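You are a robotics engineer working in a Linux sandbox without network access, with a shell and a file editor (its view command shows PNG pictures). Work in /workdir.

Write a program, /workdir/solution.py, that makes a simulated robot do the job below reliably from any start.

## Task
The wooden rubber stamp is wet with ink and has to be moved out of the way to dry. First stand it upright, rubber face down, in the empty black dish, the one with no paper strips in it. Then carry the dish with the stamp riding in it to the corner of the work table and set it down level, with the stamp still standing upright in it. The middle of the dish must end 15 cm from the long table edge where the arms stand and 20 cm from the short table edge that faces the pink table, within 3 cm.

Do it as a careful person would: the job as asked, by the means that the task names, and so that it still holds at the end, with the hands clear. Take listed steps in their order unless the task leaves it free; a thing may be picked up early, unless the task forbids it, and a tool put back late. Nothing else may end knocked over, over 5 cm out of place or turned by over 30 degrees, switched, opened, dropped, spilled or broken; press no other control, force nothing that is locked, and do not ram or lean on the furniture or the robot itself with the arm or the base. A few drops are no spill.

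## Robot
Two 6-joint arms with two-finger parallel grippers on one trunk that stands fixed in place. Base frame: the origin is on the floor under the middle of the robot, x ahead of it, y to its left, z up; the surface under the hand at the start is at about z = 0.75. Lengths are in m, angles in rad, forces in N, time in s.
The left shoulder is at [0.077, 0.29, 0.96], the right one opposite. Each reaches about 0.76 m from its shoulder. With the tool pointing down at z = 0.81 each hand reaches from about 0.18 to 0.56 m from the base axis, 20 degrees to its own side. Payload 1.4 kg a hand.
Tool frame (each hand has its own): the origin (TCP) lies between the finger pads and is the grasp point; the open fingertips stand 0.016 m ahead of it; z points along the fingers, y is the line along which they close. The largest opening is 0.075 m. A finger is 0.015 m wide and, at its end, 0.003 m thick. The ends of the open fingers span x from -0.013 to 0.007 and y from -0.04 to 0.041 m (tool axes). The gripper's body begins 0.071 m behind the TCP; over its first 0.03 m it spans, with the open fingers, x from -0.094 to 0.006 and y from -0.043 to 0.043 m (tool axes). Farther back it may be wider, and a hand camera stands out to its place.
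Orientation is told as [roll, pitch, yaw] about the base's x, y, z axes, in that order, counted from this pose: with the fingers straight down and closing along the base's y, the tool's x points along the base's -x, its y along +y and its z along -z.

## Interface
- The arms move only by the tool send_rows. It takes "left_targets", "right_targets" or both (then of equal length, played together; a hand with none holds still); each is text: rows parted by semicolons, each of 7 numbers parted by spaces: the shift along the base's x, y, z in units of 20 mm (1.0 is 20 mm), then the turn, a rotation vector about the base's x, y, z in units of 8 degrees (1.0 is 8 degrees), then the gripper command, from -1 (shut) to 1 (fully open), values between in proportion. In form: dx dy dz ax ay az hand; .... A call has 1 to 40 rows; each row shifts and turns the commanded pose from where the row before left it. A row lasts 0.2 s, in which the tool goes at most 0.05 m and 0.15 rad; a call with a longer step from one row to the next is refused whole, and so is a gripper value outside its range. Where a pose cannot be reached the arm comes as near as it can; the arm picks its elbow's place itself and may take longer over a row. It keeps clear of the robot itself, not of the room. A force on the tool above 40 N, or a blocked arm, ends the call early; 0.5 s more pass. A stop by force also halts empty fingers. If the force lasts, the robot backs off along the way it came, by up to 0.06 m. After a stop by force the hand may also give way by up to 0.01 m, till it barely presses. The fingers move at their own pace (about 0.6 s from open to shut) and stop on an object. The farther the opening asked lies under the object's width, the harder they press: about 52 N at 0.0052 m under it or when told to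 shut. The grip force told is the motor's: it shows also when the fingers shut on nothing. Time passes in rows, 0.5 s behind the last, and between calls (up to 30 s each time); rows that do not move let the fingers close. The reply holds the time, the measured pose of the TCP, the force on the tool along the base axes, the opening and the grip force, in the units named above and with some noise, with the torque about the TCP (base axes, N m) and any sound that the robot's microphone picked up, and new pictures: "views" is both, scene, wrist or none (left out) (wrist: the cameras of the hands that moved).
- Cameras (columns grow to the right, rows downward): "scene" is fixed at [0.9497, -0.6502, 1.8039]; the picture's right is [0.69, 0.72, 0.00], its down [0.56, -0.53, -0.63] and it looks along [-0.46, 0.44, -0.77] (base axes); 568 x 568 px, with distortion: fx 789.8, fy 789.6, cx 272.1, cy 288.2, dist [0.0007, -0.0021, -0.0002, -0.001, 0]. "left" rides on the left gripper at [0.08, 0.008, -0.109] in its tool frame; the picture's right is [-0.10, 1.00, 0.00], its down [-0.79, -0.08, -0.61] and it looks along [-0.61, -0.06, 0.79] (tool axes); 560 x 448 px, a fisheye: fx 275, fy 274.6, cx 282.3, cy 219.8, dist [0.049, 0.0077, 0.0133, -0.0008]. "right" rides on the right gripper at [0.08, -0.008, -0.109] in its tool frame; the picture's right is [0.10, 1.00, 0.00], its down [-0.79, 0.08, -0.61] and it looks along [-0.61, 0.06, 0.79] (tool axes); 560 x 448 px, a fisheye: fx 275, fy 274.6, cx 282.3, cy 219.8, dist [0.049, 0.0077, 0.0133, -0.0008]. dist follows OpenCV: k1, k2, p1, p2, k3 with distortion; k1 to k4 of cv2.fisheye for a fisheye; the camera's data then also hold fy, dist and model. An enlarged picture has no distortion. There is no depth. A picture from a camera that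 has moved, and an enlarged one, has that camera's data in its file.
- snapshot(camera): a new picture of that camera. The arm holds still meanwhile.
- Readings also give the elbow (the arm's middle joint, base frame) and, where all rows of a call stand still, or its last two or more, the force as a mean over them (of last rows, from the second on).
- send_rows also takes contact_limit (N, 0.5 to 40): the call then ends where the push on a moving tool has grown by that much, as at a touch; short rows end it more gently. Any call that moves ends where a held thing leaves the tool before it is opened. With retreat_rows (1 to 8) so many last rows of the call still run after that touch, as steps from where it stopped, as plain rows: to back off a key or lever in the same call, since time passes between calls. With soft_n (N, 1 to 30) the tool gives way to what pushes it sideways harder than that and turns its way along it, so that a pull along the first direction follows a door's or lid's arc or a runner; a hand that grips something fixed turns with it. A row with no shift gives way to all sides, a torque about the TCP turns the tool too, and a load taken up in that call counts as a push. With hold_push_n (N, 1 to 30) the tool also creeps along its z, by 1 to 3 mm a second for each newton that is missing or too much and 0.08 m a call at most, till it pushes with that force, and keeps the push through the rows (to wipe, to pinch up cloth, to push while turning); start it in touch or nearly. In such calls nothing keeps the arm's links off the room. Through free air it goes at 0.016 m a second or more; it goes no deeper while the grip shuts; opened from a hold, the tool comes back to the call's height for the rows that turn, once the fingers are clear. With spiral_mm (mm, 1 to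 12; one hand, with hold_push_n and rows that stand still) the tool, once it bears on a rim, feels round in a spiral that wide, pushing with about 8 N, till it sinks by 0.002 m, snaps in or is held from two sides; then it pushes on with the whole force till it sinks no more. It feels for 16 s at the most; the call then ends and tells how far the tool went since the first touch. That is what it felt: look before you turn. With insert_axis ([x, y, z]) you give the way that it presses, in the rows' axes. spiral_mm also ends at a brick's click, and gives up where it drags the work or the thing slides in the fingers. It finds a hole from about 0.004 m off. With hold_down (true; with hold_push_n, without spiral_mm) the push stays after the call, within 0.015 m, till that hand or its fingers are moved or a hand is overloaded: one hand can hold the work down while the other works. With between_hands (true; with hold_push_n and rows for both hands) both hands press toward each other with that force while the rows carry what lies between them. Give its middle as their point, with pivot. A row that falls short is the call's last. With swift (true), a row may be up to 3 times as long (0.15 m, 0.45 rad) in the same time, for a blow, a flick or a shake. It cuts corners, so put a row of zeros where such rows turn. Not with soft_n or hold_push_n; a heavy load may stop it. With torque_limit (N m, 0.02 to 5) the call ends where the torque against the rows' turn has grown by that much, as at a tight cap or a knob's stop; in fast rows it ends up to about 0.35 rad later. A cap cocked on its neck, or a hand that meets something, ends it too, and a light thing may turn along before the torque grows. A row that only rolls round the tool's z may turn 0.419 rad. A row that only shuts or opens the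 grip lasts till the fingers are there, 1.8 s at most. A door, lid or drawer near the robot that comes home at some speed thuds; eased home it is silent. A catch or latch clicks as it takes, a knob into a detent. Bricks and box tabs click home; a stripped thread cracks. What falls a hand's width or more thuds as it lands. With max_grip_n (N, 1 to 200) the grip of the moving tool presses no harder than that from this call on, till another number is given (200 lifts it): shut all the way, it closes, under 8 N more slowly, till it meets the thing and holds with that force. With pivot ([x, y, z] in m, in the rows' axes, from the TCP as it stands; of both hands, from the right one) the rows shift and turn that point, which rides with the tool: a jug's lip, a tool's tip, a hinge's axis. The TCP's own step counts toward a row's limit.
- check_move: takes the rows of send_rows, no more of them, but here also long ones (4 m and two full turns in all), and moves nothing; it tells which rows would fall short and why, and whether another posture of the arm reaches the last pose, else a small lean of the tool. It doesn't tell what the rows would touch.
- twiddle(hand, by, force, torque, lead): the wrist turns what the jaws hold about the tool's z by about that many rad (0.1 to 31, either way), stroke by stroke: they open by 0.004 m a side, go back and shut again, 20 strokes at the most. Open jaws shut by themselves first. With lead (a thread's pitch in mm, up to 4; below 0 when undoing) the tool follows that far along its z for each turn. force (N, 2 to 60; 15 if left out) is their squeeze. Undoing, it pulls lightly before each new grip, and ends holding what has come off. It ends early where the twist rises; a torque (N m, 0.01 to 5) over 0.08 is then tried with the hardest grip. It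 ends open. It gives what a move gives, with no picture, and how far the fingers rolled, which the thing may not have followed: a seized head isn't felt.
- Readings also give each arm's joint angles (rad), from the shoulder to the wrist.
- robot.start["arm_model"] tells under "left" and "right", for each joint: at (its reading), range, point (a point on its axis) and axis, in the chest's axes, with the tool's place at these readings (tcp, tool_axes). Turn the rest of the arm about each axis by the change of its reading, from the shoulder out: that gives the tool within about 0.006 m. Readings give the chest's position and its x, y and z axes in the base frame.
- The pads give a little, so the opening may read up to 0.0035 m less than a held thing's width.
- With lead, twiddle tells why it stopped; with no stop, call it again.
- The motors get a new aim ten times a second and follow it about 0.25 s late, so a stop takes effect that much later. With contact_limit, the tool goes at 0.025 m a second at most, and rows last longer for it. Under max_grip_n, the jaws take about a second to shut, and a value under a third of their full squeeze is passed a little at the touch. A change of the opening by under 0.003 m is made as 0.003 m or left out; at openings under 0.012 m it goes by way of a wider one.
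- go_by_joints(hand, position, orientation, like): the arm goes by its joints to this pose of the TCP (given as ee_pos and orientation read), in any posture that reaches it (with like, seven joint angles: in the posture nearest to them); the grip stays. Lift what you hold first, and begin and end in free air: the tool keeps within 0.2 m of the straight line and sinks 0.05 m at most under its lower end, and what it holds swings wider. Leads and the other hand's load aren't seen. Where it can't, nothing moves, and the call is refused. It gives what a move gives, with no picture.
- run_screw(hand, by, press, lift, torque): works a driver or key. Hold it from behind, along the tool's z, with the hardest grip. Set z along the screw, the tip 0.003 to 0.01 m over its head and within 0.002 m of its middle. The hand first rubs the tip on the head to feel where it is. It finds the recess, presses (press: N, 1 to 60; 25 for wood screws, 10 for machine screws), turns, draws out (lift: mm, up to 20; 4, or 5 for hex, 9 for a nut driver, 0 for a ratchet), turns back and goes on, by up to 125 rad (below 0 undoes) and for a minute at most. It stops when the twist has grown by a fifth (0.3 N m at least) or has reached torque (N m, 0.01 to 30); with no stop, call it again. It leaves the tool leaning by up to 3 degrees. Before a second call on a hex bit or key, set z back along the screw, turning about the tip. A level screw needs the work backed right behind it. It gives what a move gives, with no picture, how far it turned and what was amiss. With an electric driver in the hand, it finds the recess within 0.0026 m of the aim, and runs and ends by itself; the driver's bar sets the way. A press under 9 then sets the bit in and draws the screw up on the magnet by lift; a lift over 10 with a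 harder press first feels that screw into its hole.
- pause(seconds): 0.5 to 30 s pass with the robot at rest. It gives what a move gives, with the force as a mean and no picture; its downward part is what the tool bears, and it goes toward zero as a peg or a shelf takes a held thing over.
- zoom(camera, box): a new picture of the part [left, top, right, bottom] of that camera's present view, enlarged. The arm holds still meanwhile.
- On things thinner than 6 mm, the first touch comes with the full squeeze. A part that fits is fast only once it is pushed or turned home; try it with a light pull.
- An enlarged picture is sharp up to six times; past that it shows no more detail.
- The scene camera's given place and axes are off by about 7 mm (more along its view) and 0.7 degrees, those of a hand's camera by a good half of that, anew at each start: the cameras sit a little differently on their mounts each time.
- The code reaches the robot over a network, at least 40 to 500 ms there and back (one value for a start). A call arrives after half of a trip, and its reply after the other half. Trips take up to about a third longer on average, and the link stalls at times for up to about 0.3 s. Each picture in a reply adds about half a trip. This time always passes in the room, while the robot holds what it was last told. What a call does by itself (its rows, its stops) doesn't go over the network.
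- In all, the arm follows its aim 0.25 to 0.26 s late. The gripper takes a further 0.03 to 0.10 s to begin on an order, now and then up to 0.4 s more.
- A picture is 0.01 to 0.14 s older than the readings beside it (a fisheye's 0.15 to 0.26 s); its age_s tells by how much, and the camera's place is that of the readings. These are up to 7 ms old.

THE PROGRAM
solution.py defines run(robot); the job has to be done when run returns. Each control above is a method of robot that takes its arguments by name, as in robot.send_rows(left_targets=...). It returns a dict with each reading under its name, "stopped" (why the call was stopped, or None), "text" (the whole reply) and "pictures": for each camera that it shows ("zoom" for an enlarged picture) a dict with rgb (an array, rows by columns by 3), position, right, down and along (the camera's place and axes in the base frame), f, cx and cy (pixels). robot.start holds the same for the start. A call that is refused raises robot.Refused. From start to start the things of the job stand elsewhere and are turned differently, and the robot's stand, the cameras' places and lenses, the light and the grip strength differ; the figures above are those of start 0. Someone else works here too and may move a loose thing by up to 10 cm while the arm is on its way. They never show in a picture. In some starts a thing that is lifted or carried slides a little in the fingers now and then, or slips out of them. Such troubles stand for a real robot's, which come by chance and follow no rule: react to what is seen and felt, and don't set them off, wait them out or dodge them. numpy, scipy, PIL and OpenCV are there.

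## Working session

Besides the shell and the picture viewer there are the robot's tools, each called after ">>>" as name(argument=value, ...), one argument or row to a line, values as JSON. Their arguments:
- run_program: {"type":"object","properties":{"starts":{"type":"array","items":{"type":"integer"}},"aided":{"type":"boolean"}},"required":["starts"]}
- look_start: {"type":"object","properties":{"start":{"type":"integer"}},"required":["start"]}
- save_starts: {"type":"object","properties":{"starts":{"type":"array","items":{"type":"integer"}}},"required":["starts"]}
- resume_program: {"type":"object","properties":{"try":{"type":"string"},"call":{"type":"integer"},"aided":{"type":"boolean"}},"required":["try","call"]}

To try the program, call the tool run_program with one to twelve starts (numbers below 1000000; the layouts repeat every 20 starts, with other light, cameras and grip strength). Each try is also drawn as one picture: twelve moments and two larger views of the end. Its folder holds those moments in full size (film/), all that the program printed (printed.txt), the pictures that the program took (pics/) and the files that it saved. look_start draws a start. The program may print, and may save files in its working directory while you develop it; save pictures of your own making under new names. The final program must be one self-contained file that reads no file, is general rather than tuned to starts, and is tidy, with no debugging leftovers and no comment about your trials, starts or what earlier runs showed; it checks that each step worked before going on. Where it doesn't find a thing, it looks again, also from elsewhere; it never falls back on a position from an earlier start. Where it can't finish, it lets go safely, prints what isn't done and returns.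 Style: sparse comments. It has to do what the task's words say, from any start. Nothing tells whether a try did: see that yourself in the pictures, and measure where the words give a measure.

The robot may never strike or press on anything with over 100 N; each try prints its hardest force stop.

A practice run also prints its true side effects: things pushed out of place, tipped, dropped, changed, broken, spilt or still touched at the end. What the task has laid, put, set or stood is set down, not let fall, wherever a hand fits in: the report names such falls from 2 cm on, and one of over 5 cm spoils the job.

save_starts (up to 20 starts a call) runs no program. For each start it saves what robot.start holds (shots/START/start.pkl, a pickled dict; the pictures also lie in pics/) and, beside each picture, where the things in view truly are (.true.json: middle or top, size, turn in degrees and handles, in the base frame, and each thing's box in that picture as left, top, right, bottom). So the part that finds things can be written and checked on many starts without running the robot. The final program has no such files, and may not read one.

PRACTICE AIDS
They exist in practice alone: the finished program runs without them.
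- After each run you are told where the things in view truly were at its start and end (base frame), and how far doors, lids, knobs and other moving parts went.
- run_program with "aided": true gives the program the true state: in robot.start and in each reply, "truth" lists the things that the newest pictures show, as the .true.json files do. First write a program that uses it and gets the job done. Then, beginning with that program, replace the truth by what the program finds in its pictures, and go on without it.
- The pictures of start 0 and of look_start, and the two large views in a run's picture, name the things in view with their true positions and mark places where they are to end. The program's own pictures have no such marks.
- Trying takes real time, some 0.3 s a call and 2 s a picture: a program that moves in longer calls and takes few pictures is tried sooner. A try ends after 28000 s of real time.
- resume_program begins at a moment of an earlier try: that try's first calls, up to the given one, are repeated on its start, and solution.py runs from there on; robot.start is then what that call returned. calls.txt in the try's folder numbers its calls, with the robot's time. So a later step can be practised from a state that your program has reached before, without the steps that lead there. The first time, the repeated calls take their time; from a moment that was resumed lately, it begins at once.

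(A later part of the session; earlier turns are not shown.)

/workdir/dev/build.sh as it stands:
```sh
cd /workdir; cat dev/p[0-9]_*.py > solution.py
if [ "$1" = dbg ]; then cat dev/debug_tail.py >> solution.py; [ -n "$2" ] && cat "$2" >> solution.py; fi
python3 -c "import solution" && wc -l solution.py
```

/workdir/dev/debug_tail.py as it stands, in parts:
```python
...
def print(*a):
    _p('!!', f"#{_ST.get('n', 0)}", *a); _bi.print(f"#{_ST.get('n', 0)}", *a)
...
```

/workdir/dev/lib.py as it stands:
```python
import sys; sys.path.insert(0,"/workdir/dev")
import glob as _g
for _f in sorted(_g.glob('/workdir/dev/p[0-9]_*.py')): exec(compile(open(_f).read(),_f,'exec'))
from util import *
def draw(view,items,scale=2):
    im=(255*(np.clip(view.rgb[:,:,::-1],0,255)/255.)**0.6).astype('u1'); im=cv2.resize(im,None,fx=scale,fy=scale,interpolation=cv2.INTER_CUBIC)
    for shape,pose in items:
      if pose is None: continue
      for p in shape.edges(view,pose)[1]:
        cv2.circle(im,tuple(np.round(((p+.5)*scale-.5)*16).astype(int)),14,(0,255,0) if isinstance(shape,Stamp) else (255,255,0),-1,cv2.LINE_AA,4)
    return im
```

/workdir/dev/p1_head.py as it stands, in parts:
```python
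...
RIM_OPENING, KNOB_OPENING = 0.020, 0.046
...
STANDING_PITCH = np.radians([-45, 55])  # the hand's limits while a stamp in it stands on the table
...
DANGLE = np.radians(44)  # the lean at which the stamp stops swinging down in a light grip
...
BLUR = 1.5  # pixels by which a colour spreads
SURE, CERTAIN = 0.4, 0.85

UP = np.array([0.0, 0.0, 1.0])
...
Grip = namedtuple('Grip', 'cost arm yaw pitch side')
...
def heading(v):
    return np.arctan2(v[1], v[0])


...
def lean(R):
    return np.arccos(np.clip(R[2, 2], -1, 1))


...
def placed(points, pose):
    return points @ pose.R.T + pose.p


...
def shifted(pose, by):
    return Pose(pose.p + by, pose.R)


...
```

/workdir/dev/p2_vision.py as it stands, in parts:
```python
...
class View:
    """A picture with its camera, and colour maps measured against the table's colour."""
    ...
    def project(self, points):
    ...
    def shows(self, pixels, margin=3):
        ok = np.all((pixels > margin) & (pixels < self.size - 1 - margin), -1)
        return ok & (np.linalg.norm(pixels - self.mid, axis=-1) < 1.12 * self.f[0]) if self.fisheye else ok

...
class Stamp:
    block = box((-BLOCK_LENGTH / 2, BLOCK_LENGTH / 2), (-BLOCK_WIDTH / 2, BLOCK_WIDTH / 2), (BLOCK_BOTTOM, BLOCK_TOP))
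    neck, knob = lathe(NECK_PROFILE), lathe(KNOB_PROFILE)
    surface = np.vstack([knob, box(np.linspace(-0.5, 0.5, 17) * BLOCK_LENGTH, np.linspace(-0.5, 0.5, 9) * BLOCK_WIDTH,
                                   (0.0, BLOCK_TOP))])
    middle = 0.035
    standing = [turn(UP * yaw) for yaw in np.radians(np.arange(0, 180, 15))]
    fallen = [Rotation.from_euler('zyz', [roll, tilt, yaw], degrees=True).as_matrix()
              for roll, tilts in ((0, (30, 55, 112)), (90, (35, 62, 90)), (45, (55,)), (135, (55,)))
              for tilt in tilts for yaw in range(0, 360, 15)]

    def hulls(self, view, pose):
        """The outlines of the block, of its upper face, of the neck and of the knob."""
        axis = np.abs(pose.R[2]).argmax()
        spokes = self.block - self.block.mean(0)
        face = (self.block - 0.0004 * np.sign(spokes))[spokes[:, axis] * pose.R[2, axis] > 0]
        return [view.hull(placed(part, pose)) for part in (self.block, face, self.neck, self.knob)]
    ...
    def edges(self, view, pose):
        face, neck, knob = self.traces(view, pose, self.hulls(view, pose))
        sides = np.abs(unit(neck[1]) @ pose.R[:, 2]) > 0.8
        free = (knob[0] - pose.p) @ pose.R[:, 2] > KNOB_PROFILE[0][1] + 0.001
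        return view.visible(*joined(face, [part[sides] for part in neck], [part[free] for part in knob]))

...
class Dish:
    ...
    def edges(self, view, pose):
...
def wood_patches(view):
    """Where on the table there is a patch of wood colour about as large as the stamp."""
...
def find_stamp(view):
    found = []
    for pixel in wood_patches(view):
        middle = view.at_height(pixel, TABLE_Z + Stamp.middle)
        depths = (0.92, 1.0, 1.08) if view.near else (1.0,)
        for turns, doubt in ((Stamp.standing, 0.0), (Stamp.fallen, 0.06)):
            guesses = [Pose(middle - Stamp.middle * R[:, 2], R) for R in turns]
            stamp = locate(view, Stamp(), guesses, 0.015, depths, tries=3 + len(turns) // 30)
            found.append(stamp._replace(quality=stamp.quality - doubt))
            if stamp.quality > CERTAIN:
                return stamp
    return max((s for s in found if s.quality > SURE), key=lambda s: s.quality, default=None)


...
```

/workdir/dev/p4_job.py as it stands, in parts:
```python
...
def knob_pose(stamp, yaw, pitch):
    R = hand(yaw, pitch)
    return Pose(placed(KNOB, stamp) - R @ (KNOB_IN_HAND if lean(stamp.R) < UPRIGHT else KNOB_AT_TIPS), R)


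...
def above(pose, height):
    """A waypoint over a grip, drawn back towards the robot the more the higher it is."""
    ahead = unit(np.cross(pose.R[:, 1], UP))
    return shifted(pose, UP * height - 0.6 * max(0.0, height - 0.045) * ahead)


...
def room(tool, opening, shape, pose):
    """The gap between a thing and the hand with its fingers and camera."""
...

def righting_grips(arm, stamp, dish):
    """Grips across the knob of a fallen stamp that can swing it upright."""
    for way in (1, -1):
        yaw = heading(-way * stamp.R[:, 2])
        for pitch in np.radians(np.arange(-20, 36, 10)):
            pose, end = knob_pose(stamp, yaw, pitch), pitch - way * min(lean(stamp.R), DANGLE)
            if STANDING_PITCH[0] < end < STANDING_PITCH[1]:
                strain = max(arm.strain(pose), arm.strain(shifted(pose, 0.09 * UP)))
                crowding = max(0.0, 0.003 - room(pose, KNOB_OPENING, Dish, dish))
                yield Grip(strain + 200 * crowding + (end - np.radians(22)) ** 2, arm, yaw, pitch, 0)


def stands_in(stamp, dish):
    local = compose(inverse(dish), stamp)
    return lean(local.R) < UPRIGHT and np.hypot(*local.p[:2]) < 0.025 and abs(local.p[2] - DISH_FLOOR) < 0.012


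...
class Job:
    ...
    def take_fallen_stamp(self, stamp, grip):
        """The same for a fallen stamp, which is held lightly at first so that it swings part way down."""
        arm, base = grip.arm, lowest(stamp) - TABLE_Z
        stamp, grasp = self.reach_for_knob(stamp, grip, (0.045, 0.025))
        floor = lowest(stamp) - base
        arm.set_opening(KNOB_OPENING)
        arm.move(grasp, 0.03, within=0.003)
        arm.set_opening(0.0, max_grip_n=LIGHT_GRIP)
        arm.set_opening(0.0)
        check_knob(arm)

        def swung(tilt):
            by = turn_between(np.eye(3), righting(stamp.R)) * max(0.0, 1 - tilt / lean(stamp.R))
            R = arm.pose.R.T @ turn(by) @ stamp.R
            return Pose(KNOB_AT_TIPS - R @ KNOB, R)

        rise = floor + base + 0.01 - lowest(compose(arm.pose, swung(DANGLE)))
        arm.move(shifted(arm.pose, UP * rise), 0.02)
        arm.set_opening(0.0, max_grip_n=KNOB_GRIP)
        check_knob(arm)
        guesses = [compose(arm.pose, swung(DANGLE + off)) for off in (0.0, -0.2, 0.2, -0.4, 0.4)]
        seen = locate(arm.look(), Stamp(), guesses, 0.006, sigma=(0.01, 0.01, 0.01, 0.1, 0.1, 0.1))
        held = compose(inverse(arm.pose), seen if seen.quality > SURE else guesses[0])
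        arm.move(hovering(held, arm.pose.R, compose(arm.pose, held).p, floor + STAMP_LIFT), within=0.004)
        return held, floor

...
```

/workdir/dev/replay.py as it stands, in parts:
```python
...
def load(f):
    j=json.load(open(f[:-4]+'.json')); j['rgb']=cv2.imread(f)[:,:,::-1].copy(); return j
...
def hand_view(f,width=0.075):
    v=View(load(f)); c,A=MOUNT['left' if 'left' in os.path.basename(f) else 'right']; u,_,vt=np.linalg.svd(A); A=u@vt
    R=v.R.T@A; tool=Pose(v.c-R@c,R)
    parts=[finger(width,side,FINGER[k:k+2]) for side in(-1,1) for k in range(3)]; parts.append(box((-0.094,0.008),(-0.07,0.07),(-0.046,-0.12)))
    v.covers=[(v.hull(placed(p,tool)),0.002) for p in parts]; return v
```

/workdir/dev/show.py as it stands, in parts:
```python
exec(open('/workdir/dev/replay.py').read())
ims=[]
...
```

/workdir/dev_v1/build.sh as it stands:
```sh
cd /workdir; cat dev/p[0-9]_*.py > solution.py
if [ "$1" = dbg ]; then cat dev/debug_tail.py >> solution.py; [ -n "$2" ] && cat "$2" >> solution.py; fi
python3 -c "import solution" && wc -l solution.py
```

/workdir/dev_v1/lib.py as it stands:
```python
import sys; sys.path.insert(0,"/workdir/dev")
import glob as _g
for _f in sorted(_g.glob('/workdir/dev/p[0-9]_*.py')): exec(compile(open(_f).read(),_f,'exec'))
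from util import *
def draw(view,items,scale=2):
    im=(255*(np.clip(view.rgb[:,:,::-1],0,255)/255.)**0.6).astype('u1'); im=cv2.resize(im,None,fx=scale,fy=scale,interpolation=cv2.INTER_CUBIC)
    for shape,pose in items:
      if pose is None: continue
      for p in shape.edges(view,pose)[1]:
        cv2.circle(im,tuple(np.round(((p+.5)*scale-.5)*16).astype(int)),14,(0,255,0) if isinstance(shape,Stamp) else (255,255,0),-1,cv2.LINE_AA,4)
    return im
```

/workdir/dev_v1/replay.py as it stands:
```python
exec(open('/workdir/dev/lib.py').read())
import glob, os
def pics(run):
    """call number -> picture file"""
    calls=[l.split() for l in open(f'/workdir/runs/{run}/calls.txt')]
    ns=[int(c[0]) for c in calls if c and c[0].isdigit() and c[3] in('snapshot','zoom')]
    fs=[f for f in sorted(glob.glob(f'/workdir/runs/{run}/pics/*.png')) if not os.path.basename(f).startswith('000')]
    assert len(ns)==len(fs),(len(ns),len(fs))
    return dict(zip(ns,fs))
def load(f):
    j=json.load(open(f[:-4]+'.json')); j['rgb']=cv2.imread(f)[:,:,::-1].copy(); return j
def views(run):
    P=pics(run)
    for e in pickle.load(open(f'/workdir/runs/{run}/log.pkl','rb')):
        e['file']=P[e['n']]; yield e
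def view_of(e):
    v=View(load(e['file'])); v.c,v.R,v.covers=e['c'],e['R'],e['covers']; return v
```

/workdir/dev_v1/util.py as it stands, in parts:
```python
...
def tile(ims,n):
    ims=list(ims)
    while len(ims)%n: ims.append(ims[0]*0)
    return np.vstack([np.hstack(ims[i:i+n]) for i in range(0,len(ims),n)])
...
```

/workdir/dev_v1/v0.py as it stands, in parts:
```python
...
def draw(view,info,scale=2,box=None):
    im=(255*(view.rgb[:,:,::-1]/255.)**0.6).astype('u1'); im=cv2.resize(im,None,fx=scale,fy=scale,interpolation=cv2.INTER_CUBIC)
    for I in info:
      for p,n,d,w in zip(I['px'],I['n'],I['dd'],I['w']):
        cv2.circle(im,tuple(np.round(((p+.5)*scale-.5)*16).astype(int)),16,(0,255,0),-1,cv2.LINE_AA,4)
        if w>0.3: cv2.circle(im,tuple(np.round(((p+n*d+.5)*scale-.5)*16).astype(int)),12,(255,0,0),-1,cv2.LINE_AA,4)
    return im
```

View /workdir/runs/017_start45/film.png

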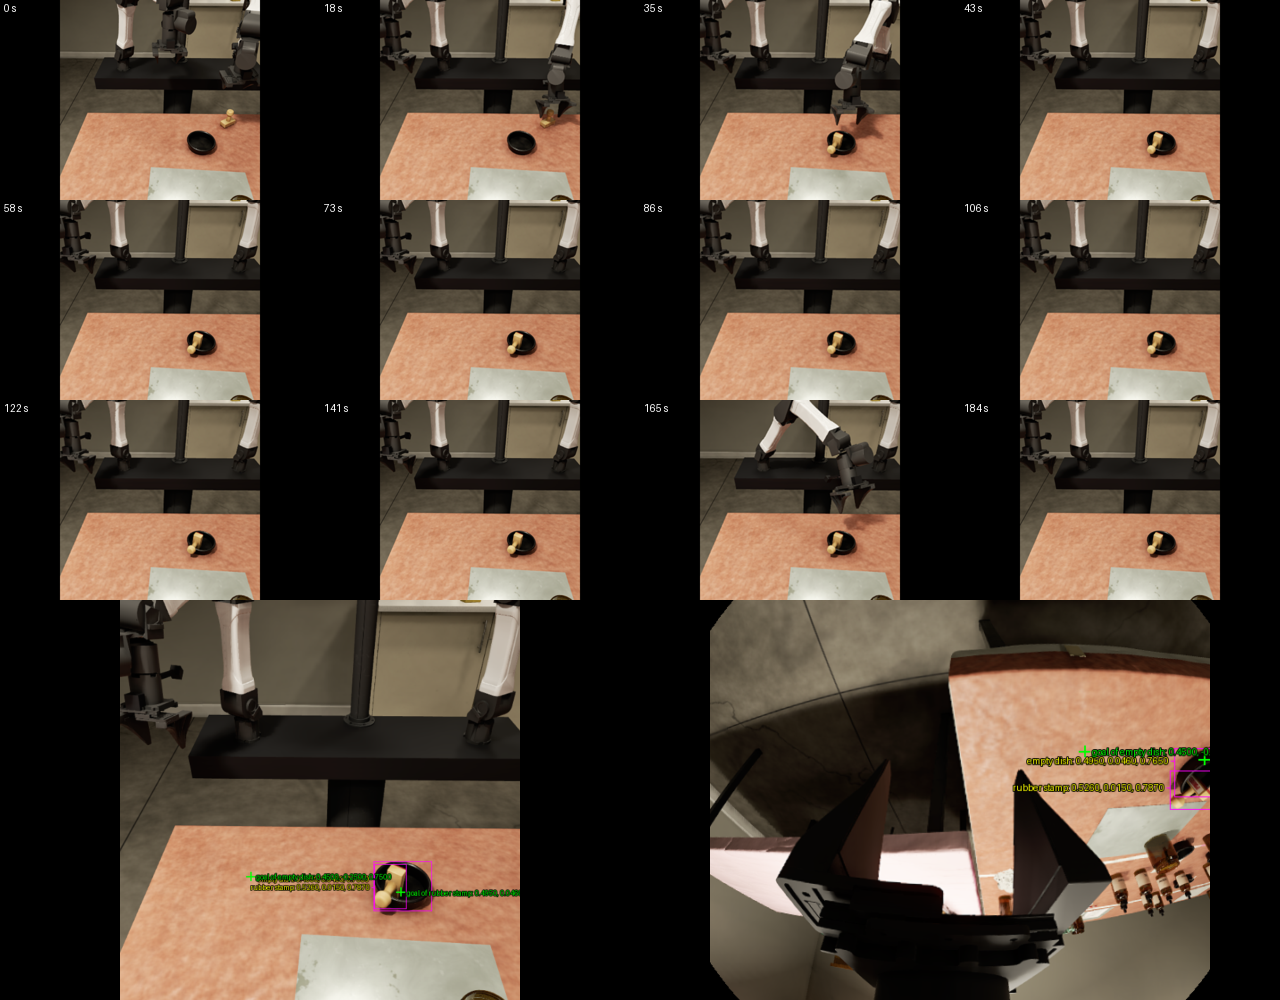

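```bash
cd /workdir; python3 - <<'E'
p='dev/p2_vision.py'; s=open(p).read()
s=s.replace("(0, (30, 55, 112))","(0, (30, 55, 85, 112))")
open(p,'w').write(s)
E
ls runs/017_start45/pics | head -40 | tr '\n' ' '; cat > /tmp/a.py <<'E'
exec(open('/workdir/dev/replay.py').read())
fs=sorted(glob.glob('/workdir/runs/017_start45/pics/*.png'))
fs=[f for f in fs if 'zoom' in f][:3]+[f for f in fs if ('left' in f or 'right' in f)][-6:-3]
ims=[]
for f in fs:
    v=View(load(f)) if 'zoom' in f else hand_view(f); st=find_stamp(v)
    print(f,st and (st.p.round(3),np.degrees(lean(st.R)).round(),round(st.quality,2),len(Stamp().edges(v,st)[0])),[p.round() for p in wood_patches(v)])
    ims.append(cv2.resize(draw(v,[(Stamp(),st)],1),(560,500))); 
    ims.append(cv2.resize(cv2.cvtColor((v.wood*255).astype('u1'),cv2.COLOR_GRAY2BGR),(560,500)))
cv2.imwrite('/workdir/pics/a.png',cv2.resize(tile(ims,4),None,fx=.75,fy=.75))
E
python3 /tmp/a.py
```

```text
036_scene.json 036_scene.png 037_scene.json 037_scene.png 038_zoom.json 038_zoom.png 039_zoom.json 039_zoom.png 040_zoom.json 040_zoom.png 044_right.json 044_right.png 047_scene.json 047_scene.png 048_zoom.json 048_zoom.png 049_zoom.json 049_zoom.png 050_zoom.json 050_zoom.png 054_right.json 054_right.png 057_scene.json 057_scene.png 058_zoom.json 058_zoom.png 059_zoom.json 059_zoom.png 060_zoom.json 060_zoom.png 064_left.json 064_left.png 067_scene.json 067_scene.png 068_zoom.json 068_zoom.png 069_zoom.json 069_zoom.png 070_zoom.json 070_zoom.png /workdir/runs/017_start45/pics/038_zoom.png (array([0.493, 0.034, 0.792]), np.float64(85.0), np.float64(1.0), 128) [array([229., 316.])]
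/workdir/runs/017_start45/pics/039_zoom.png (array([0.492, 0.035, 0.791]), np.float64(85.0), np.float64(1.0), 128) [array([287., 286.])]
/workdir/runs/017_start45/pics/040_zoom.png (array([0.476, 0.035, 0.746]), np.float64(8.0), np.float64(0.97), 68) [array([28., 53.]), array([405., 551.])]
/workdir/runs/017_start45/pics/074_right.png (array([0.492, 0.033, 0.784]), np.float64(90.0), np.float64(0.89), 122) [array([157., 110.]), array([118., 184.])]
/workdir/runs/017_start45/pics/084_right.png (array([0.488, 0.032, 0.784]), np.float64(90.0), np.float64(0.9), 104) [array([164., 133.]), array([207., 208.])]
/workdir/runs/017_start45/pics/094_left.png (array([0.503, 0.014, 0.777]), np.float64(84.0), np.float64(0.88), 114) [array([  7., 185.]), array([267., 212.])]
```

View /workdir/pics/a.png

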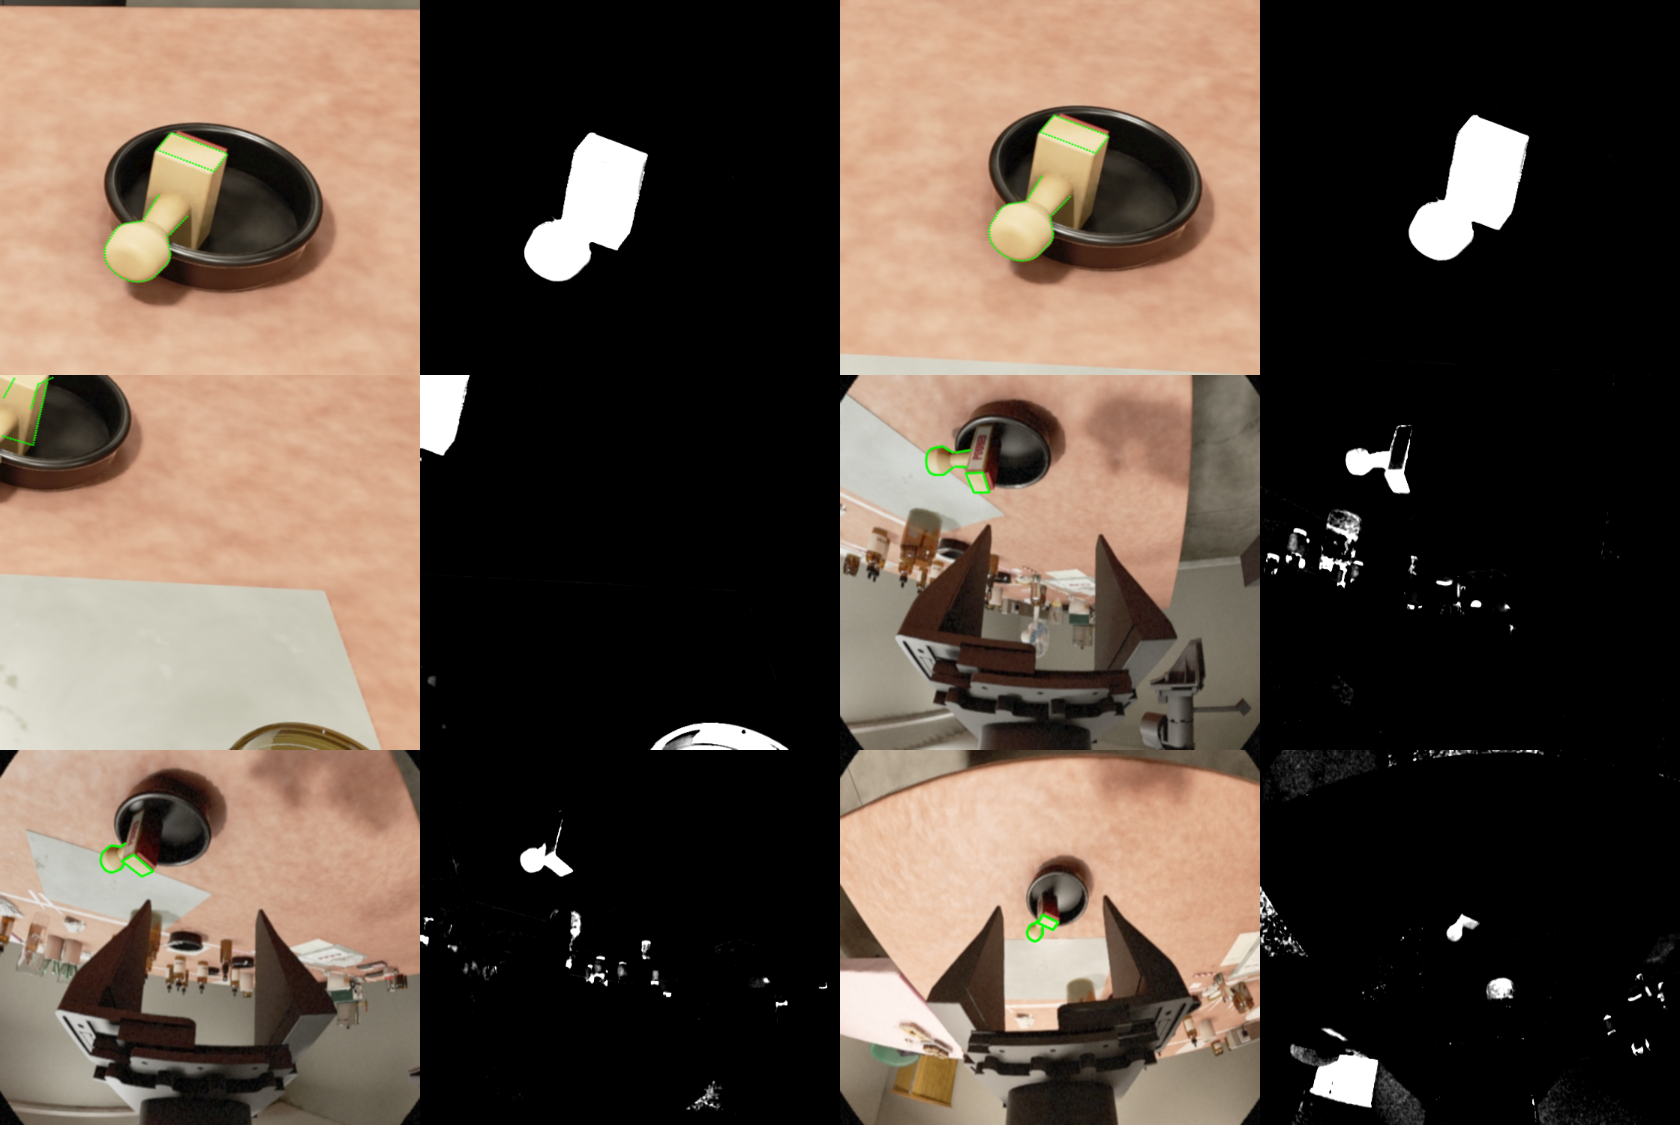

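```bash
cd /workdir; python3 - <<'E'
p='dev/p2_vision.py'; s=open(p).read()
s=s.replace('''            found.append(stamp._replace(quality=stamp.quality - doubt))
            if stamp.quality > CERTAIN:
                return stamp
    return max((s for s in found if s.quality > SURE), key=lambda s: s.quality, default=None)
''','''            if view.shows(view.project(placed(Stamp.surface, stamp))).mean() < 0.9:
                continue
            if stamp.quality > CERTAIN:
                return stamp
            found.append(stamp._replace(quality=stamp.quality - doubt))
    return max((s for s in found if s.quality > LIKELY), key=lambda s: s.quality, default=None)
''')
open(p,'w').write(s)
p='dev/p1_head.py'; s=open(p).read()
s=s.replace("SURE, CERTAIN = 0.4, 0.85","SURE, LIKELY, CERTAIN = 0.4, 0.5, 0.85")
open(p,'w').write(s)
import re,glob
for p in glob.glob('dev/p[0-9]_*.py'):
    s=open(p).read(); open(p,'w').write(s.replace('SURE','PASSABLE'))
p='dev/p4_job.py'; s=open(p).read()
old=s[s.index("def righting_grips"):s.index("def stands_in")]
new='''def righting_grips(arm, stamp, dish):
    """Grips across the knob of a fallen stamp that leave the wrist room to turn it upright."""
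    for way in (1, -1):
        yaw = heading(-way * stamp.R[:, 2])
        for pitch in np.radians(np.arange(-20, 31, 10)):
            pose = knob_pose(stamp, yaw, pitch)
            swing = pitch - STANDING_PITCH[0] if way > 0 else STANDING_PITCH[1] - pitch
            if swing > min(lean(stamp.R), DANGLE):
                strain = max(arm.strain(pose), arm.strain(shifted(pose, 0.08 * UP)))
                crowding = max(0.0, 0.003 - room(pose, KNOB_OPENING, Dish, dish))
                yield Grip(strain + 200 * crowding + 8 * max(0.0, lean(stamp.R) - swing - 0.2), arm, yaw, pitch, 0)


'''
s=s.replace(old,new)
s=s.replace("for off in (0.0, -0.2, 0.2, -0.4, 0.4)]","for off in (0.0, -0.2, 0.2, -0.4, 0.4, 0.6, 0.8)]")
open(p,'w').write(s)
E
python3 dev/t3.py $(seq 0 79) | tail -20; sh dev/build.sh dbg
```

```text
6 dish [-0.3 -7.9] q0.90 ratio 0.988 lean 9.9 | stamp [-8.5  0.2] yaw 0 q0.96 ratio 0.996 lean 1.1 | goal [-13.6  -7.2] 0.3
11 dish [-3.2  3.8] q0.81 ratio 0.996 lean 1.4 | stamp [-4.4  1. ] yaw -1 q0.96 ratio 0.983 lean 0.4 | goal [-11.6 -11.6] 0.3
22 dish [-5.3  0.6] q0.60 ratio 1.011 lean 1.8 | stamp [-2.5 -3.9] yaw -1 q0.97 ratio 1.011 lean 0.1 | goal [-6.8 -2.6] 0.3
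23 dish [-5.1 10.7] q0.83 ratio 1.013 lean 9.8 | stamp [ 5.7 -6. ] yaw -0 q0.86 ratio 1.026 lean 0.6 | goal [ 4.9 14.2] 0.4
27 dish [-9.3 -5. ] q0.58 ratio 1.010 lean 7.6 | stamp [-3.2  4. ] yaw -1 q0.99 ratio 1.001 lean 1.1 | goal [-8.7  1. ] 0.3
28 dish [ 7.4 -9.6] q0.55 ratio 0.999 lean 1.9 | stamp [-0.9 -1.4] yaw 0 q0.94 ratio 1.006 lean 0.8 | goal [-10.5  -2. ] 0.3
29 dish [26.7  2.3] q0.79 ratio 1.003 lean 0.6 | stamp [-1.3 -4.3] yaw -0 q0.98 ratio 1.010 lean 0.6 | goal [ 5.1 11.8] 0.3
42 dish [21.1 -6.7] q0.76 ratio 1.025 lean 2.5 | stamp [-5.4 -1. ] yaw -0 q0.94 ratio 1.015 lean 0.6 | goal [-3.  15.7] 0.3
48 dish [-20.1   2.8] q0.58 ratio 0.987 lean 0.5 | stamp [-2.4  4.5] yaw 0 q0.98 ratio 1.005 lean 1.3 | goal [-2.5 -2.7] 0.3
50 dish [-19.7   5.6] q0.90 ratio 1.009 lean 11.0 | stamp [ 5.9 -7.1] yaw -1 q0.87 ratio 1.020 lean 1.2 | goal [-0.4 -4.2] 0.4
52 dish [-22.7  -3.2] q0.82 ratio 1.013 lean 1.4 | stamp [3.5 2.3] yaw -1 q0.95 ratio 1.004 lean 1.9 | goal [-14.2  -6.9] 0.3
58 dish [ -4.2 -14.8] q0.56 ratio 1.009 lean 5.7 | stamp [4.8 3.4] yaw 1 q0.90 ratio 0.998 lean 0.8 | goal [ -5.9 -12.1] 0.3
78 dish [  8.9 -10.4] q0.53 ratio 1.021 lean 2.2 | stamp [-7.3 -2.9] yaw 1 q0.95 ratio 1.009 lean 0.3 | goal [-3.3  3.4] 0.4
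1.0031799672954673 1.0044724261442737 0.011153991770115902
[-4.2  1.6] [3.7 5.6]
1317 solution.py
```

>>> resume_program(
  try="012_start45",
  call=28,
  aided=true,
)

```text
start 45: the program ran to its end; ended at 110 s after 30 calls; force stops 0; side effects: stamp tipped; picture: runs/019_start45/film.png
truly, at the start (base frame, m): rubber stamp middle [0.371, 0.182, 0.789], turned -59.0 degrees; empty dish middle [0.495, 0.046, 0.765], turned -7.0 degrees; work table corner by the pink table top [0.43, -0.25, 0.75], turned -90.0 degrees; metal sheet middle [0.729, 0.012, 0.751], turned -93.0 degrees
truly, at the end (base frame, m): rubber stamp middle [0.526, 0.015, 0.787], turned -33.0 degrees; empty dish middle [0.495, 0.046, 0.765], turned -7.0 degrees; work table corner by the pink table top [0.43, -0.25, 0.75], turned -90.0 degrees
#2 Looking again: no hand can take the stamp.
#4 Looking again: no hand can take the stamp.
#10 Looking again: no hand can take the stamp.
#12 Looking again: no hand can take the stamp.
#14 Looking again: no hand can take the stamp.
#20 Looking again: no hand can take the stamp.
#22 Looking again: no hand can take the stamp.
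#24 Looking again: no hand can take the stamp.
#30 Not done: the stamp is not seen to stand in the dish.
#30 Not done: the dish with the stamp is not seen at the corner.
```

```bash
cd /workdir; python3 - <<'E'
p='dev/p4_job.py'; s=open(p).read()
old=s[s.index("            if swing > min(lean(stamp.R), DANGLE):"):s.index("def stands_in")]
new='''            strain = max(arm.strain(pose), arm.strain(above(pose, 0.07)))
            crowding = max(0.0, 0.003 - room(pose, KNOB_OPENING, Dish, dish))
            yield Grip(strain + 200 * crowding + 8 * max(0.0, lean(stamp.R) - swing - 0.2), arm, yaw, pitch, 0)


'''
s=s.replace(old,new).replace("np.arange(-20, 31, 10)","np.arange(-20, 41, 10)")
open(p,'w').write(s)
E
sh dev/build.sh dbg
```

```text
1316 solution.py
```

>>> resume_program(
  try="012_start45",
  call=28,
  aided=true,
)

```text
start 45: the program ran to its end; ended at 226 s after 140 calls; force stops 0; side effects: none; picture: runs/020_start45/film.png
truly, at the start (base frame, m): rubber stamp middle [0.371, 0.182, 0.789], turned -59.0 degrees; empty dish middle [0.495, 0.046, 0.765], turned -7.0 degrees; work table corner by the pink table top [0.43, -0.25, 0.75], turned -90.0 degrees; metal sheet middle [0.729, 0.012, 0.751], turned -93.0 degrees
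truly, at the end (base frame, m): rubber stamp middle [0.448, -0.26, 0.794], turned 0.0 degrees; empty dish middle [0.446, -0.25, 0.765], turned -51.0 degrees; work table corner by the pink table top [0.43, -0.25, 0.75], turned -90.0 degrees
truly, parts that move: spray button slides from 0 (shut) to 4 (open) mm: -0 at the start, -0 to -0 on the way, -0 at the end
#140 Done: the stamp stands in the dish, and the dish at the corner.
```

```bash
cd /workdir; sh dev/build.sh dbg dev/x1.py
```

```text
1345 solution.py
```

>>> run_program(
  starts=[123,126,129,130,131,132,133,134,135,136,137,138],
  aided=true,
)

```text
start 123: the program ran to its end; ended at 430 s after 281 calls; force stops 0; side effects: none; picture: runs/021_start123/film.png
truly, at the start (base frame, m): rubber stamp middle [0.554, 0.242, 0.789], turned 15.0 degrees; empty dish middle [0.563, 0.141, 0.765], turned 16.0 degrees; work table corner by the pink table top [0.53, -0.15, 0.75], turned -90.0 degrees
truly, at the end (base frame, m): rubber stamp middle [0.551, -0.14, 0.794], turned 7.0 degrees; empty dish middle [0.551, -0.146, 0.765], turned 41.0 degrees; work table corner by the pink table top [0.53, -0.15, 0.75], turned -90.0 degrees
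truly, parts that move: spray button slides from 0 (shut) to 4 (open) mm: -0 at the start, -0 to -0 on the way, -0 at the end
#45 PREPARED dish stamp=[0.569, 0.172, 0.793]y-11t39 dish=[0.563, 0.141, 0.765]y16t0
#47 Looking again: no hand can take the stamp.
#49 Looking again: no hand can take the stamp.
#72 Looking again: the left arm stopped in row 3 (left hand): the held thing left the tool; the commanded pose is now the measured one.
#94 While letting go: the support is not felt.
#198 Looking again: the right arm stopped in row 8 (right hand): the held thing left the tool; the commanded pose is now the measured one.
#227 Looking again: the right arm stopped in row 7 (right hand): the held thing left the tool; the commanded pose is now the measured one.
#281 Done: the stamp stands in the dish, and the dish at the corner.

start 126: the program ran to its end; ended at 379 s after 244 calls; force stops 0; side effects: none; picture: runs/021_start126/film.png
truly, at the start (base frame, m): rubber stamp middle [0.504, 0.276, 0.789], turned 101.0 degrees; empty dish middle [0.522, 0.039, 0.765], turned -48.0 degrees; work table corner by the pink table top [0.53, -0.2, 0.75], turned -90.0 degrees
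truly, at the end (base frame, m): rubber stamp middle [0.544, -0.196, 0.794], turned 175.0 degrees; empty dish middle [0.545, -0.191, 0.765], turned -73.0 degrees; work table corner by the pink table top [0.53, -0.2, 0.75], turned -90.0 degrees
truly, parts that move: spray button slides from 0 (shut) to 4 (open) mm: -0 at the start, -0 to -0 on the way, -0 at the end
#52 PREPARED dish stamp=[0.495, 0.066, 0.784]y47t64 dish=[0.522, 0.039, 0.765]y-48t0
#61 Looking again: the stamp is not where it was.
#75 Looking again: the stamp is not where it was.
#101 Looking again: the knob is not between the fingers.
#244 Done: the stamp stands in the dish, and the dish at the corner.

start 129: the program ran to its end; ended at 234 s after 167 calls; force stops 0; side effects: none; picture: runs/021_start129/film.png
truly, at the start (base frame, m): rubber stamp middle [0.505, 0.261, 0.789], turned -55.0 degrees; empty dish middle [0.554, 0.076, 0.765], turned -131.0 degrees; work table corner by the pink table top [0.48, -0.2, 0.75], turned -90.0 degrees
truly, at the end (base frame, m): rubber stamp middle [0.495, -0.199, 0.794], turned -151.0 degrees; empty dish middle [0.495, -0.196, 0.765], turned -171.0 degrees; work table corner by the pink table top [0.48, -0.2, 0.75], turned -90.0 degrees
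truly, parts that move: spray button slides from 0 (shut) to 4 (open) mm: -0 at the start, -0 to -0 on the way, -0 at the end
#27 PREPARED rim stamp=[0.483, 0.2, 0.774]y121t110 dish=[0.554, 0.076, 0.765]y-131t0
#167 Done: the stamp stands in the dish, and the dish at the corner.

start 130: the program ran to its end; ended at 260 s after 158 calls; force stops 0; side effects: none; picture: runs/021_start130/film.png
truly, at the start (base frame, m): rubber stamp middle [0.486, 0.101, 0.789], turned 18.0 degrees; empty dish middle [0.544, 0.003, 0.765], turned 86.0 degrees; work table corner by the pink table top [0.48, -0.2, 0.75], turned -90.0 degrees
truly, at the end (base frame, m): rubber stamp middle [0.497, -0.201, 0.794], turned 4.0 degrees; empty dish middle [0.495, -0.196, 0.765], turned 63.0 degrees; work table corner by the pink table top [0.48, -0.2, 0.75], turned -90.0 degrees
#17 PREPARED table stamp=[0.499, 0.06, 0.781]y17t60 dish=[0.544, 0.003, 0.765]y86t0
#158 Done: the stamp stands in the dish, and the dish at the corner.

start 131: the program ran to its end; ended at 363 s after 233 calls; force stops 0; side effects: stamp tipped; stamp on the floor; stamp was dropped, not set down; picture: runs/021_start131/film.png
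truly, at the start (base frame, m): rubber stamp middle [0.432, 0.248, 0.789], turned -90.0 degrees; empty dish middle [0.513, 0.143, 0.765], turned 85.0 degrees; work table corner by the pink table top [0.48, -0.15, 0.75], turned -90.0 degrees
truly, at the end (base frame, m): rubber stamp middle [-0.323, 0.089, 0.015], turned 93.0 degrees; empty dish middle [0.513, 0.143, 0.765], turned 85.0 degrees; work table corner by the pink table top [0.48, -0.15, 0.75], turned -90.0 degrees
truly, parts that move: spray button slides from 0 (shut) to 4 (open) mm: -0 at the start, -0 to -0 on the way, -0 at the end
#16 PREPARED table stamp=[0.379, 0.248, 0.765]y-90t90 dish=[0.513, 0.143, 0.765]y85t0
#33 Looking again: the left arm stopped in row 14 (left hand): the held thing left the tool; the commanded pose is now the measured one.
#55 While letting go: the support is not felt.
#79 Looking again: the stamp is not in sight.
#101 Looking again: the stamp is not in sight.
#123 Looking again: the stamp is not in sight.
#145 Looking again: the stamp is not in sight.
#167 Looking again: the stamp is not in sight.
#189 Looking again: the stamp is not in sight.
#211 Looking again: the stamp is not in sight.
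#233 Looking again: the stamp is not in sight.
#233 Not done: the stamp is not seen to stand in the dish.
#233 Not done: the dish with the stamp is not seen at the corner.

start 132: the program ran to its end; ended at 462 s after 282 calls; force stops 0; side effects: none; picture: runs/021_start132/film.png
truly, at the start (base frame, m): rubber stamp middle [0.549, 0.357, 0.789], turned -150.0 degrees; empty dish middle [0.515, 0.071, 0.765], turned -165.0 degrees; work table corner by the pink table top [0.48, -0.15, 0.75], turned -90.0 degrees
truly, at the end (base frame, m): rubber stamp middle [0.491, -0.139, 0.794], turned 29.0 degrees; empty dish middle [0.49, -0.145, 0.765], turned 171.0 degrees; work table corner by the pink table top [0.48, -0.15, 0.75], turned -90.0 degrees
truly, parts that move: spray button slides from 0 (shut) to 4 (open) mm: -0 at the start, -0 to -0 on the way, -0 at the end
#30 PREPARED rim stamp=[0.521, 0.186, 0.765]y172t90 dish=[0.515, 0.071, 0.765]y-165t0
#49 Looking again: the left arm stopped in row 14 (left hand): the held thing left the tool; the commanded pose is now the measured one.
#169 Looking again: the right arm stopped in row 5 (right hand): the held thing left the tool; the commanded pose is now the measured one.
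#282 Done: the stamp stands in the dish, and the dish at the corner.

start 133: the program ran to its end; ended at 187 s after 142 calls; force stops 0; side effects: none; picture: runs/021_start133/film.png
truly, at the start (base frame, m): rubber stamp middle [0.431, 0.273, 0.789], turned 26.0 degrees; empty dish middle [0.514, 0.113, 0.765], turned -23.0 degrees; work table corner by the pink table top [0.48, -0.2, 0.75], turned -90.0 degrees
truly, at the end (base frame, m): rubber stamp middle [0.501, -0.206, 0.794], turned 7.0 degrees; empty dish middle [0.501, -0.199, 0.765], turned -73.0 degrees; work table corner by the pink table top [0.48, -0.2, 0.75], turned -90.0 degrees
#16 PREPARED table stamp=[0.408, 0.32, 0.765]y26t90 dish=[0.514, 0.113, 0.765]y-23t0
#142 Done: the stamp stands in the dish, and the dish at the corner.

start 134: the program ran to its end; ended at 406 s after 269 calls; force stops 0; side effects: none; picture: runs/021_start134/film.png
truly, at the start (base frame, m): rubber stamp middle [0.506, 0.322, 0.789], turned 54.0 degrees; empty dish middle [0.496, 0.044, 0.765], turned 72.0 degrees; work table corner by the pink table top [0.43, -0.15, 0.75], turned -90.0 degrees
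truly, at the end (base frame, m): rubber stamp middle [0.447, -0.153, 0.794], turned 4.0 degrees; empty dish middle [0.445, -0.157, 0.765], turned 52.0 degrees; work table corner by the pink table top [0.43, -0.15, 0.75], turned -90.0 degrees
truly, parts that move: spray button slides from 0 (shut) to 4 (open) mm: -0 at the start, -0 to -0 on the way, -0 at the end
#56 PREPARED dish stamp=[0.512, 0.011, 0.783]y25t66 dish=[0.496, 0.044, 0.765]y72t0
#269 Done: the stamp stands in the dish, and the dish at the corner.

start 135: the program ran to its end; ended at 241 s after 180 calls; force stops 0; side effects: none; picture: runs/021_start135/film.png
truly, at the start (base frame, m): rubber stamp middle [0.407, 0.204, 0.789], turned 166.0 degrees; empty dish middle [0.478, 0.011, 0.765], turned 176.0 degrees; work table corner by the pink table top [0.43, -0.2, 0.75], turned -90.0 degrees
truly, at the end (base frame, m): rubber stamp middle [0.442, -0.203, 0.794], turned 173.0 degrees; empty dish middle [0.441, -0.199, 0.765], turned 149.0 degrees; work table corner by the pink table top [0.43, -0.2, 0.75], turned -90.0 degrees
#53 PREPARED dish stamp=[0.465, 0.046, 0.783]y-160t65 dish=[0.478, 0.011, 0.765]y176t0
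#180 Done: the stamp stands in the dish, and the dish at the corner.

start 136: the program ran to its end; ended at 303 s after 224 calls; force stops 0; side effects: none; picture: runs/021_start136/film.png
truly, at the start (base frame, m): rubber stamp middle [0.46, 0.339, 0.789], turned 28.0 degrees; empty dish middle [0.562, 0.112, 0.765], turned 106.0 degrees; work table corner by the pink table top [0.48, -0.15, 0.75], turned -90.0 degrees
truly, at the end (base frame, m): rubber stamp middle [0.496, -0.157, 0.794], turned 4.0 degrees; empty dish middle [0.5, -0.149, 0.765], turned 117.0 degrees; work table corner by the pink table top [0.48, -0.15, 0.75], turned -90.0 degrees
truly, parts that move: spray button slides from 0 (shut) to 4 (open) mm: -0 at the start, -0 to -0 on the way, -0 at the end
#16 PREPARED table stamp=[0.435, 0.385, 0.765]y28t90 dish=[0.562, 0.112, 0.765]y106t0
#129 Looking again: the left arm stopped in row 8 (left hand): the held thing left the tool; the commanded pose is now the measured one.
#224 Done: the stamp stands in the dish, and the dish at the corner.

start 137: the program ran to its end; ended at 150 s after 120 calls; force stops 0; side effects: none; picture: runs/021_start137/film.png
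truly, at the start (base frame, m): rubber stamp middle [0.493, 0.198, 0.789], turned -165.0 degrees; empty dish middle [0.446, 0.006, 0.765], turned 63.0 degrees; work table corner by the pink table top [0.43, -0.25, 0.75], turned -90.0 degrees
truly, at the end (base frame, m): rubber stamp middle [0.449, -0.242, 0.794], turned 180.0 degrees; empty dish middle [0.446, -0.236, 0.765], turned 36.0 degrees; work table corner by the pink table top [0.43, -0.25, 0.75], turned -90.0 degrees
truly, parts that move: spray button slides from 0 (shut) to 4 (open) mm: -0 at the start, -0 to -0 on the way, -0 at the end
#27 PREPARED rim stamp=[0.445, 0.075, 0.789]y-179t0 dish=[0.446, 0.006, 0.765]y63t0
#120 Done: the stamp stands in the dish, and the dish at the corner.

start 138: the program ran to its end; ended at 323 s after 215 calls; force stops 0; side effects: none; picture: runs/021_start138/film.png
truly, at the start (base frame, m): rubber stamp middle [0.516, 0.392, 0.789], turned -122.0 degrees; empty dish middle [0.38, 0.095, 0.765], turned 47.0 degrees; work table corner by the pink table top [0.43, -0.15, 0.75], turned -90.0 degrees
truly, at the end (base frame, m): rubber stamp middle [0.45, -0.143, 0.794], turned -162.0 degrees; empty dish middle [0.45, -0.15, 0.765], turned 13.0 degrees; work table corner by the pink table top [0.43, -0.15, 0.75], turned -90.0 degrees
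truly, parts that move: spray button slides from 0 (shut) to 4 (open) mm: -0 at the start, -0 to -0 on the way, -0 at the end
#31 PREPARED rim stamp=[0.412, 0.222, 0.774]y85t110 dish=[0.38, 0.095, 0.765]y47t0
#215 Done: the stamp stands in the dish, and the dish at the corner.
```

```bash
cd /workdir; s(){ awk -v a="#$2 " -v b="#$3 " 'index($0,a){f=1} f{print} index($0,b){if(f)exit}' runs/021_start$1/debug.txt | cut -c1-235; echo; }; s 131 19 40; s 132 36 52; s 123 58 75; s 132 160 172; s 126 85 102
```

```text
> move_stamp_aside #19 [[507.5 143.2 750. ] y0 t[0. 0.]] [[415.4 248.2 765.3] y-90 t[ -0.4 -57.3]] Grip(0.32 left y-0 p30 s0) [415.4 248.2 765.3]
> take_fallen_stamp #19 [[415.4 248.2 765.3] y-90 t[ -0.4 -57.3]] Grip(0.32 left y-0 p30 s0)
      #20 33.5 l d[  38.7 -186.  -113.7] a[  3.3 -19.4 -15.8] -> [325.  250.1 863.3] F[0.0, 0.8, 1.7] w0.0749  
      #21 34.9 l d[0. 0. 0.] a[0. 0. 0.] -> [324.9 250.1 863.3] F[0.8, 1.2, 1.9] w0.0749  
    see_stamp #22: [[420.2 246.1 761.9] y-88 t[  2.4 -57.2] q0.94] stamp=[0.379, 0.248, 0.765]y-90t90 dish=[0.513, 0.143, 0.765]y85t0
      #23 37.5 l d[ 26.5  -6.9 -50.8] a[0.7 0.3 2.8] -> [346.7 244.1 808.5] F[-1.9, 1.5, 1.1] w0.0749  
      #24 38.5 l d[ 4.7 -0.9  4. ] a[-0.3 -0.9  0.3] -> [351.3 243.  811.2] F[-1.8, 1.2, 0.1] w0.0749  
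    see_stamp #25: [[418.2 247.5 763.2] y-87 t[  2.6 -57.2] q0.94] stamp=[0.379, 0.248, 0.765]y-90t90 dish=[0.513, 0.143, 0.765]y85t0
      #26 40.0 l d[ -1.9   1.4 -16.6] a[-0.1 -0.1 -0. ] -> [355.2 242.4 800.6] F[0.7, 0.0, 2.9] w0.0749  
      #27 40.9 l d[-5.8  2.  -6. ] a[ 0.2  0.8 -0. ] -> [348.6 243.7 793.7] F[-1.0, 0.3, 1.6] w0.0749  
    see_stamp #28: [[417.6 248.4 763.4] y-87 t[  2.8 -57.2] q0.98] stamp=[0.379, 0.248, 0.765]y-90t90 dish=[0.513, 0.143, 0.765]y85t0
      #29 42.7 l d[0. 0. 0.] a[0. 0. 0.] -> [348.6 244.2 793.7] F[-0.9, -0.3, 1.0] w0.0456  
      #30 44.3 l d[  0.2   0.9 -23.3] a[-0.   0.1  0.2] -> [350.1 244.8 770.9] F[0.4, 0.4, 1.4] w0.0456  
      #31 46.7 l d[0. 0. 0.] a[0. 0. 0.] -> [350.  245.1 770.8] F[-0.5, -0.9, 2.1] w0.0289  
      #32 48.0 l d[0. 0. 0.] a[0. 0. 0.] -> [350.  245.2 770.8] F[-0.1, -0.1, 2.4] w0.0289  
      #33 51.7 l d[ 0.   0.  50.1] a[0. 0. 0.] -> [343.4 246.9 813.6] F[-1.0, 0.5, -1.1] w0.0137 stopped in row 14 (left hand): the held thing left the tool; the commanded pose is now the measured one ['heard: thud']
!! #33 Looking again: the left arm stopped in row 14 (left hand): the held thing left the tool; the commanded pose is now the measured one.
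> lower #33 0.0000
      #34 52.6 l d[ 0.  0. -3.] a[0. 0. 0.] -> [344.8 246.5 813.5] F[-0.5, -0.1, 0.7] w0.0  
      #35 53.6 l d[ 0.  0. -3.] a[0. 0. 0.] -> [344.7 246.5 810.9] F[-0.7, 0.6, 2.2] w0.0  
      #36 54.6 l d[ 0.  0. -3.] a[0. 0. 0.] -> [344.4 246.1 807. ] F[-0.6, 0.5, 1.5] w0.0  
      #37 55.5 l d[ 0.  0. -3.] a[0. 0. 0.] -> [344.2 246.3 805. ] F[-0.1, -0.7, 2.0] w0.0  
      #38 56.5 l d[ 0.  0. -3.] a[0. 0. 0.] -> [344.1 246.6 800.8] F[0.6, -0.2, 1.6] w0.0  
      #39 57.5 l d[ 0.  0. -3.] a[0. 0. 0.] -> [345.2 246.3 797.9] F[-0.6, -0.3, 1.7] w0.0  
      #40 58.5 l d[ 0.  0. -3.] a[0. 0. 0.] -> [345.7 246.7 795. ] F[0.4, -0.5, 3.5] w0.0  




      #85 137.5 l d[-117.1  396.9    4.3] a[-0.3  3.  15.6] -> [280.1 435.3 967.9] F[-2.2, -2.3, -1.8] w0.0751  
    find_stamp #85: [[440.2  73.  808.1] y-162 t[-0.9 54.8] q0.71] 
    skew [0.3 1.2 0. ] mount [ 3.8 -2.6 -3.9] q0.90 -> [[520.4  45.3 744. ] y0 t[ 0. -0.]]
    survey_by_hand #85: ([[520.4  45.3 750. ] y0 t[ 0. -0.]], [[436.8  71.8 813.4] y-162 t[-0.8 54.4]], [ 554.  -190.9  750. ]) stamp=[0.495, 0.066, 0.784]y47t64 dish=[0.522, 0.039, 0.765]y-48t0
    plan_carry #85: (Grip(0.16 right y37 p35 s-1), [ 545.6 -187.6  750. ], 0.2618) 
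> move_stamp_aside #85 [[520.4  45.3 750. ] y0 t[ 0. -0.]] [[436.8  71.8 813.4] y-162 t[-0.8 54.4]] Grip(7.87 left y1 p10 s0) [436.8  71.8 813.4]
> take_fallen_stamp #85 [[436.8  71.8 813.4] y-162 t[-0.8 54.4]] Grip(7.87 left y1 p10 s0)
      #86 149.6 l d[ 191.1 -363.   -81.8] a[ -1.2  -2.3 -14.9] -> [475.3  73.6 888.6] F[-6.4, 3.8, -0.3] w0.0751  
      #87 151.1 l d[0. 0. 0.] a[0. 0. 0.] -> [475.4  73.6 888.7] F[-5.0, 3.7, 0.2] w0.0751  
    see_stamp #88: [[439.1  78.7 810.2] y169 t[ 6.3 53.7] q0.70] stamp=[0.495, 0.066, 0.784]y47t64 dish=[0.522, 0.039, 0.765]y-48t0
      #89 153.8 l d[ 21.2  -1.6 -47.1] a[ 0.8  0.  -7.6] -> [494.   70.6 845.6] F[-5.9, 2.9, -0.3] w0.0751  
      #90 154.9 l d[ 2.6  1.4 -4. ] a[-0.7 -0.1 -0.3] -> [497.9  69.  841. ] F[0.5, -0.7, 1.0] w0.0751  
    see_stamp #91: [[442.6  75.8 809. ] y-168 t[ 3.2 53.8] q0.67] stamp=[0.495, 0.066, 0.784]y47t64 dish=[0.522, 0.039, 0.765]y-48t0
      #92 156.8 l d[  2.4   3.3 -21. ] a[0.2 0.5 3.5] -> [499.8  73.1 823.1] F[-2.2, 0.4, 0.5] w0.0751  
    see_stamp #93: [[440.   66.2 810.7] y-162 t[-7.  54.3] q0.65] stamp=[0.495, 0.066, 0.784]y47t64 dish=[0.522, 0.039, 0.765]y-48t0
      #94 159.7 l d[0. 0. 0.] a[0. 0. 0.] -> [499.7  73.4 818. ] F[0.5, -0.6, 0.2] w0.0461  
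      #95 161.4 l d[ -1.4   0.3 -18.5] a[ 0.3 -0.1 11.6] -> [499.1  72.5 804.4] F[-1.1, 0.2, 2.2] w0.0461  
      #96 162.5 l d[-0.8  1.2 -4.9] a[ 0.6 -0.1 -0. ] -> [498.7  72.4 803.5] F[-3.9, 2.0, 3.8] w0.0461  
      #97 163.6 l d[-0.4  1.3 -4. ] a[ 0.4  0.  -0.1] -> [499.   72.8 803.2] F[1.5, -0.1, 5.0] w0.0461  
      #98 164.7 l d[-0.7  0.9 -3.7] a[0.4 0.2 0. ] -> [498.8  72.5 803.1] F[4.1, -1.1, 7.0] w0.0461  
      #99 165.8 l d[-0.5  1.2 -3.6] a[0.4 0.2 0. ] -> [498.6  72.8 803.1] F[-5.7, 3.1, 6.1] w0.0461  
      #100 169.3 l d[0. 0. 0.] a[0. 0. 0.] -> [504.2  68.8 801.8] F[-2.3, -0.2, 5.6] w0.0174  
      #101 170.8 l d[0. 0. 0.] a[0. 0. 0.] -> [504.3  68.8 801.8] F[-2.0, 0.1, 5.6] w0.0174  
!! #101 Looking again: the knob is not between the fingers.
> lower #101 0.0000
      #102 171.9 l d[ 0.  0. -3.] a[0. 0. 0.] -> [504.4  68.7 801.6] F[-0.4, -1.0, 6.2] w0.0174  
```

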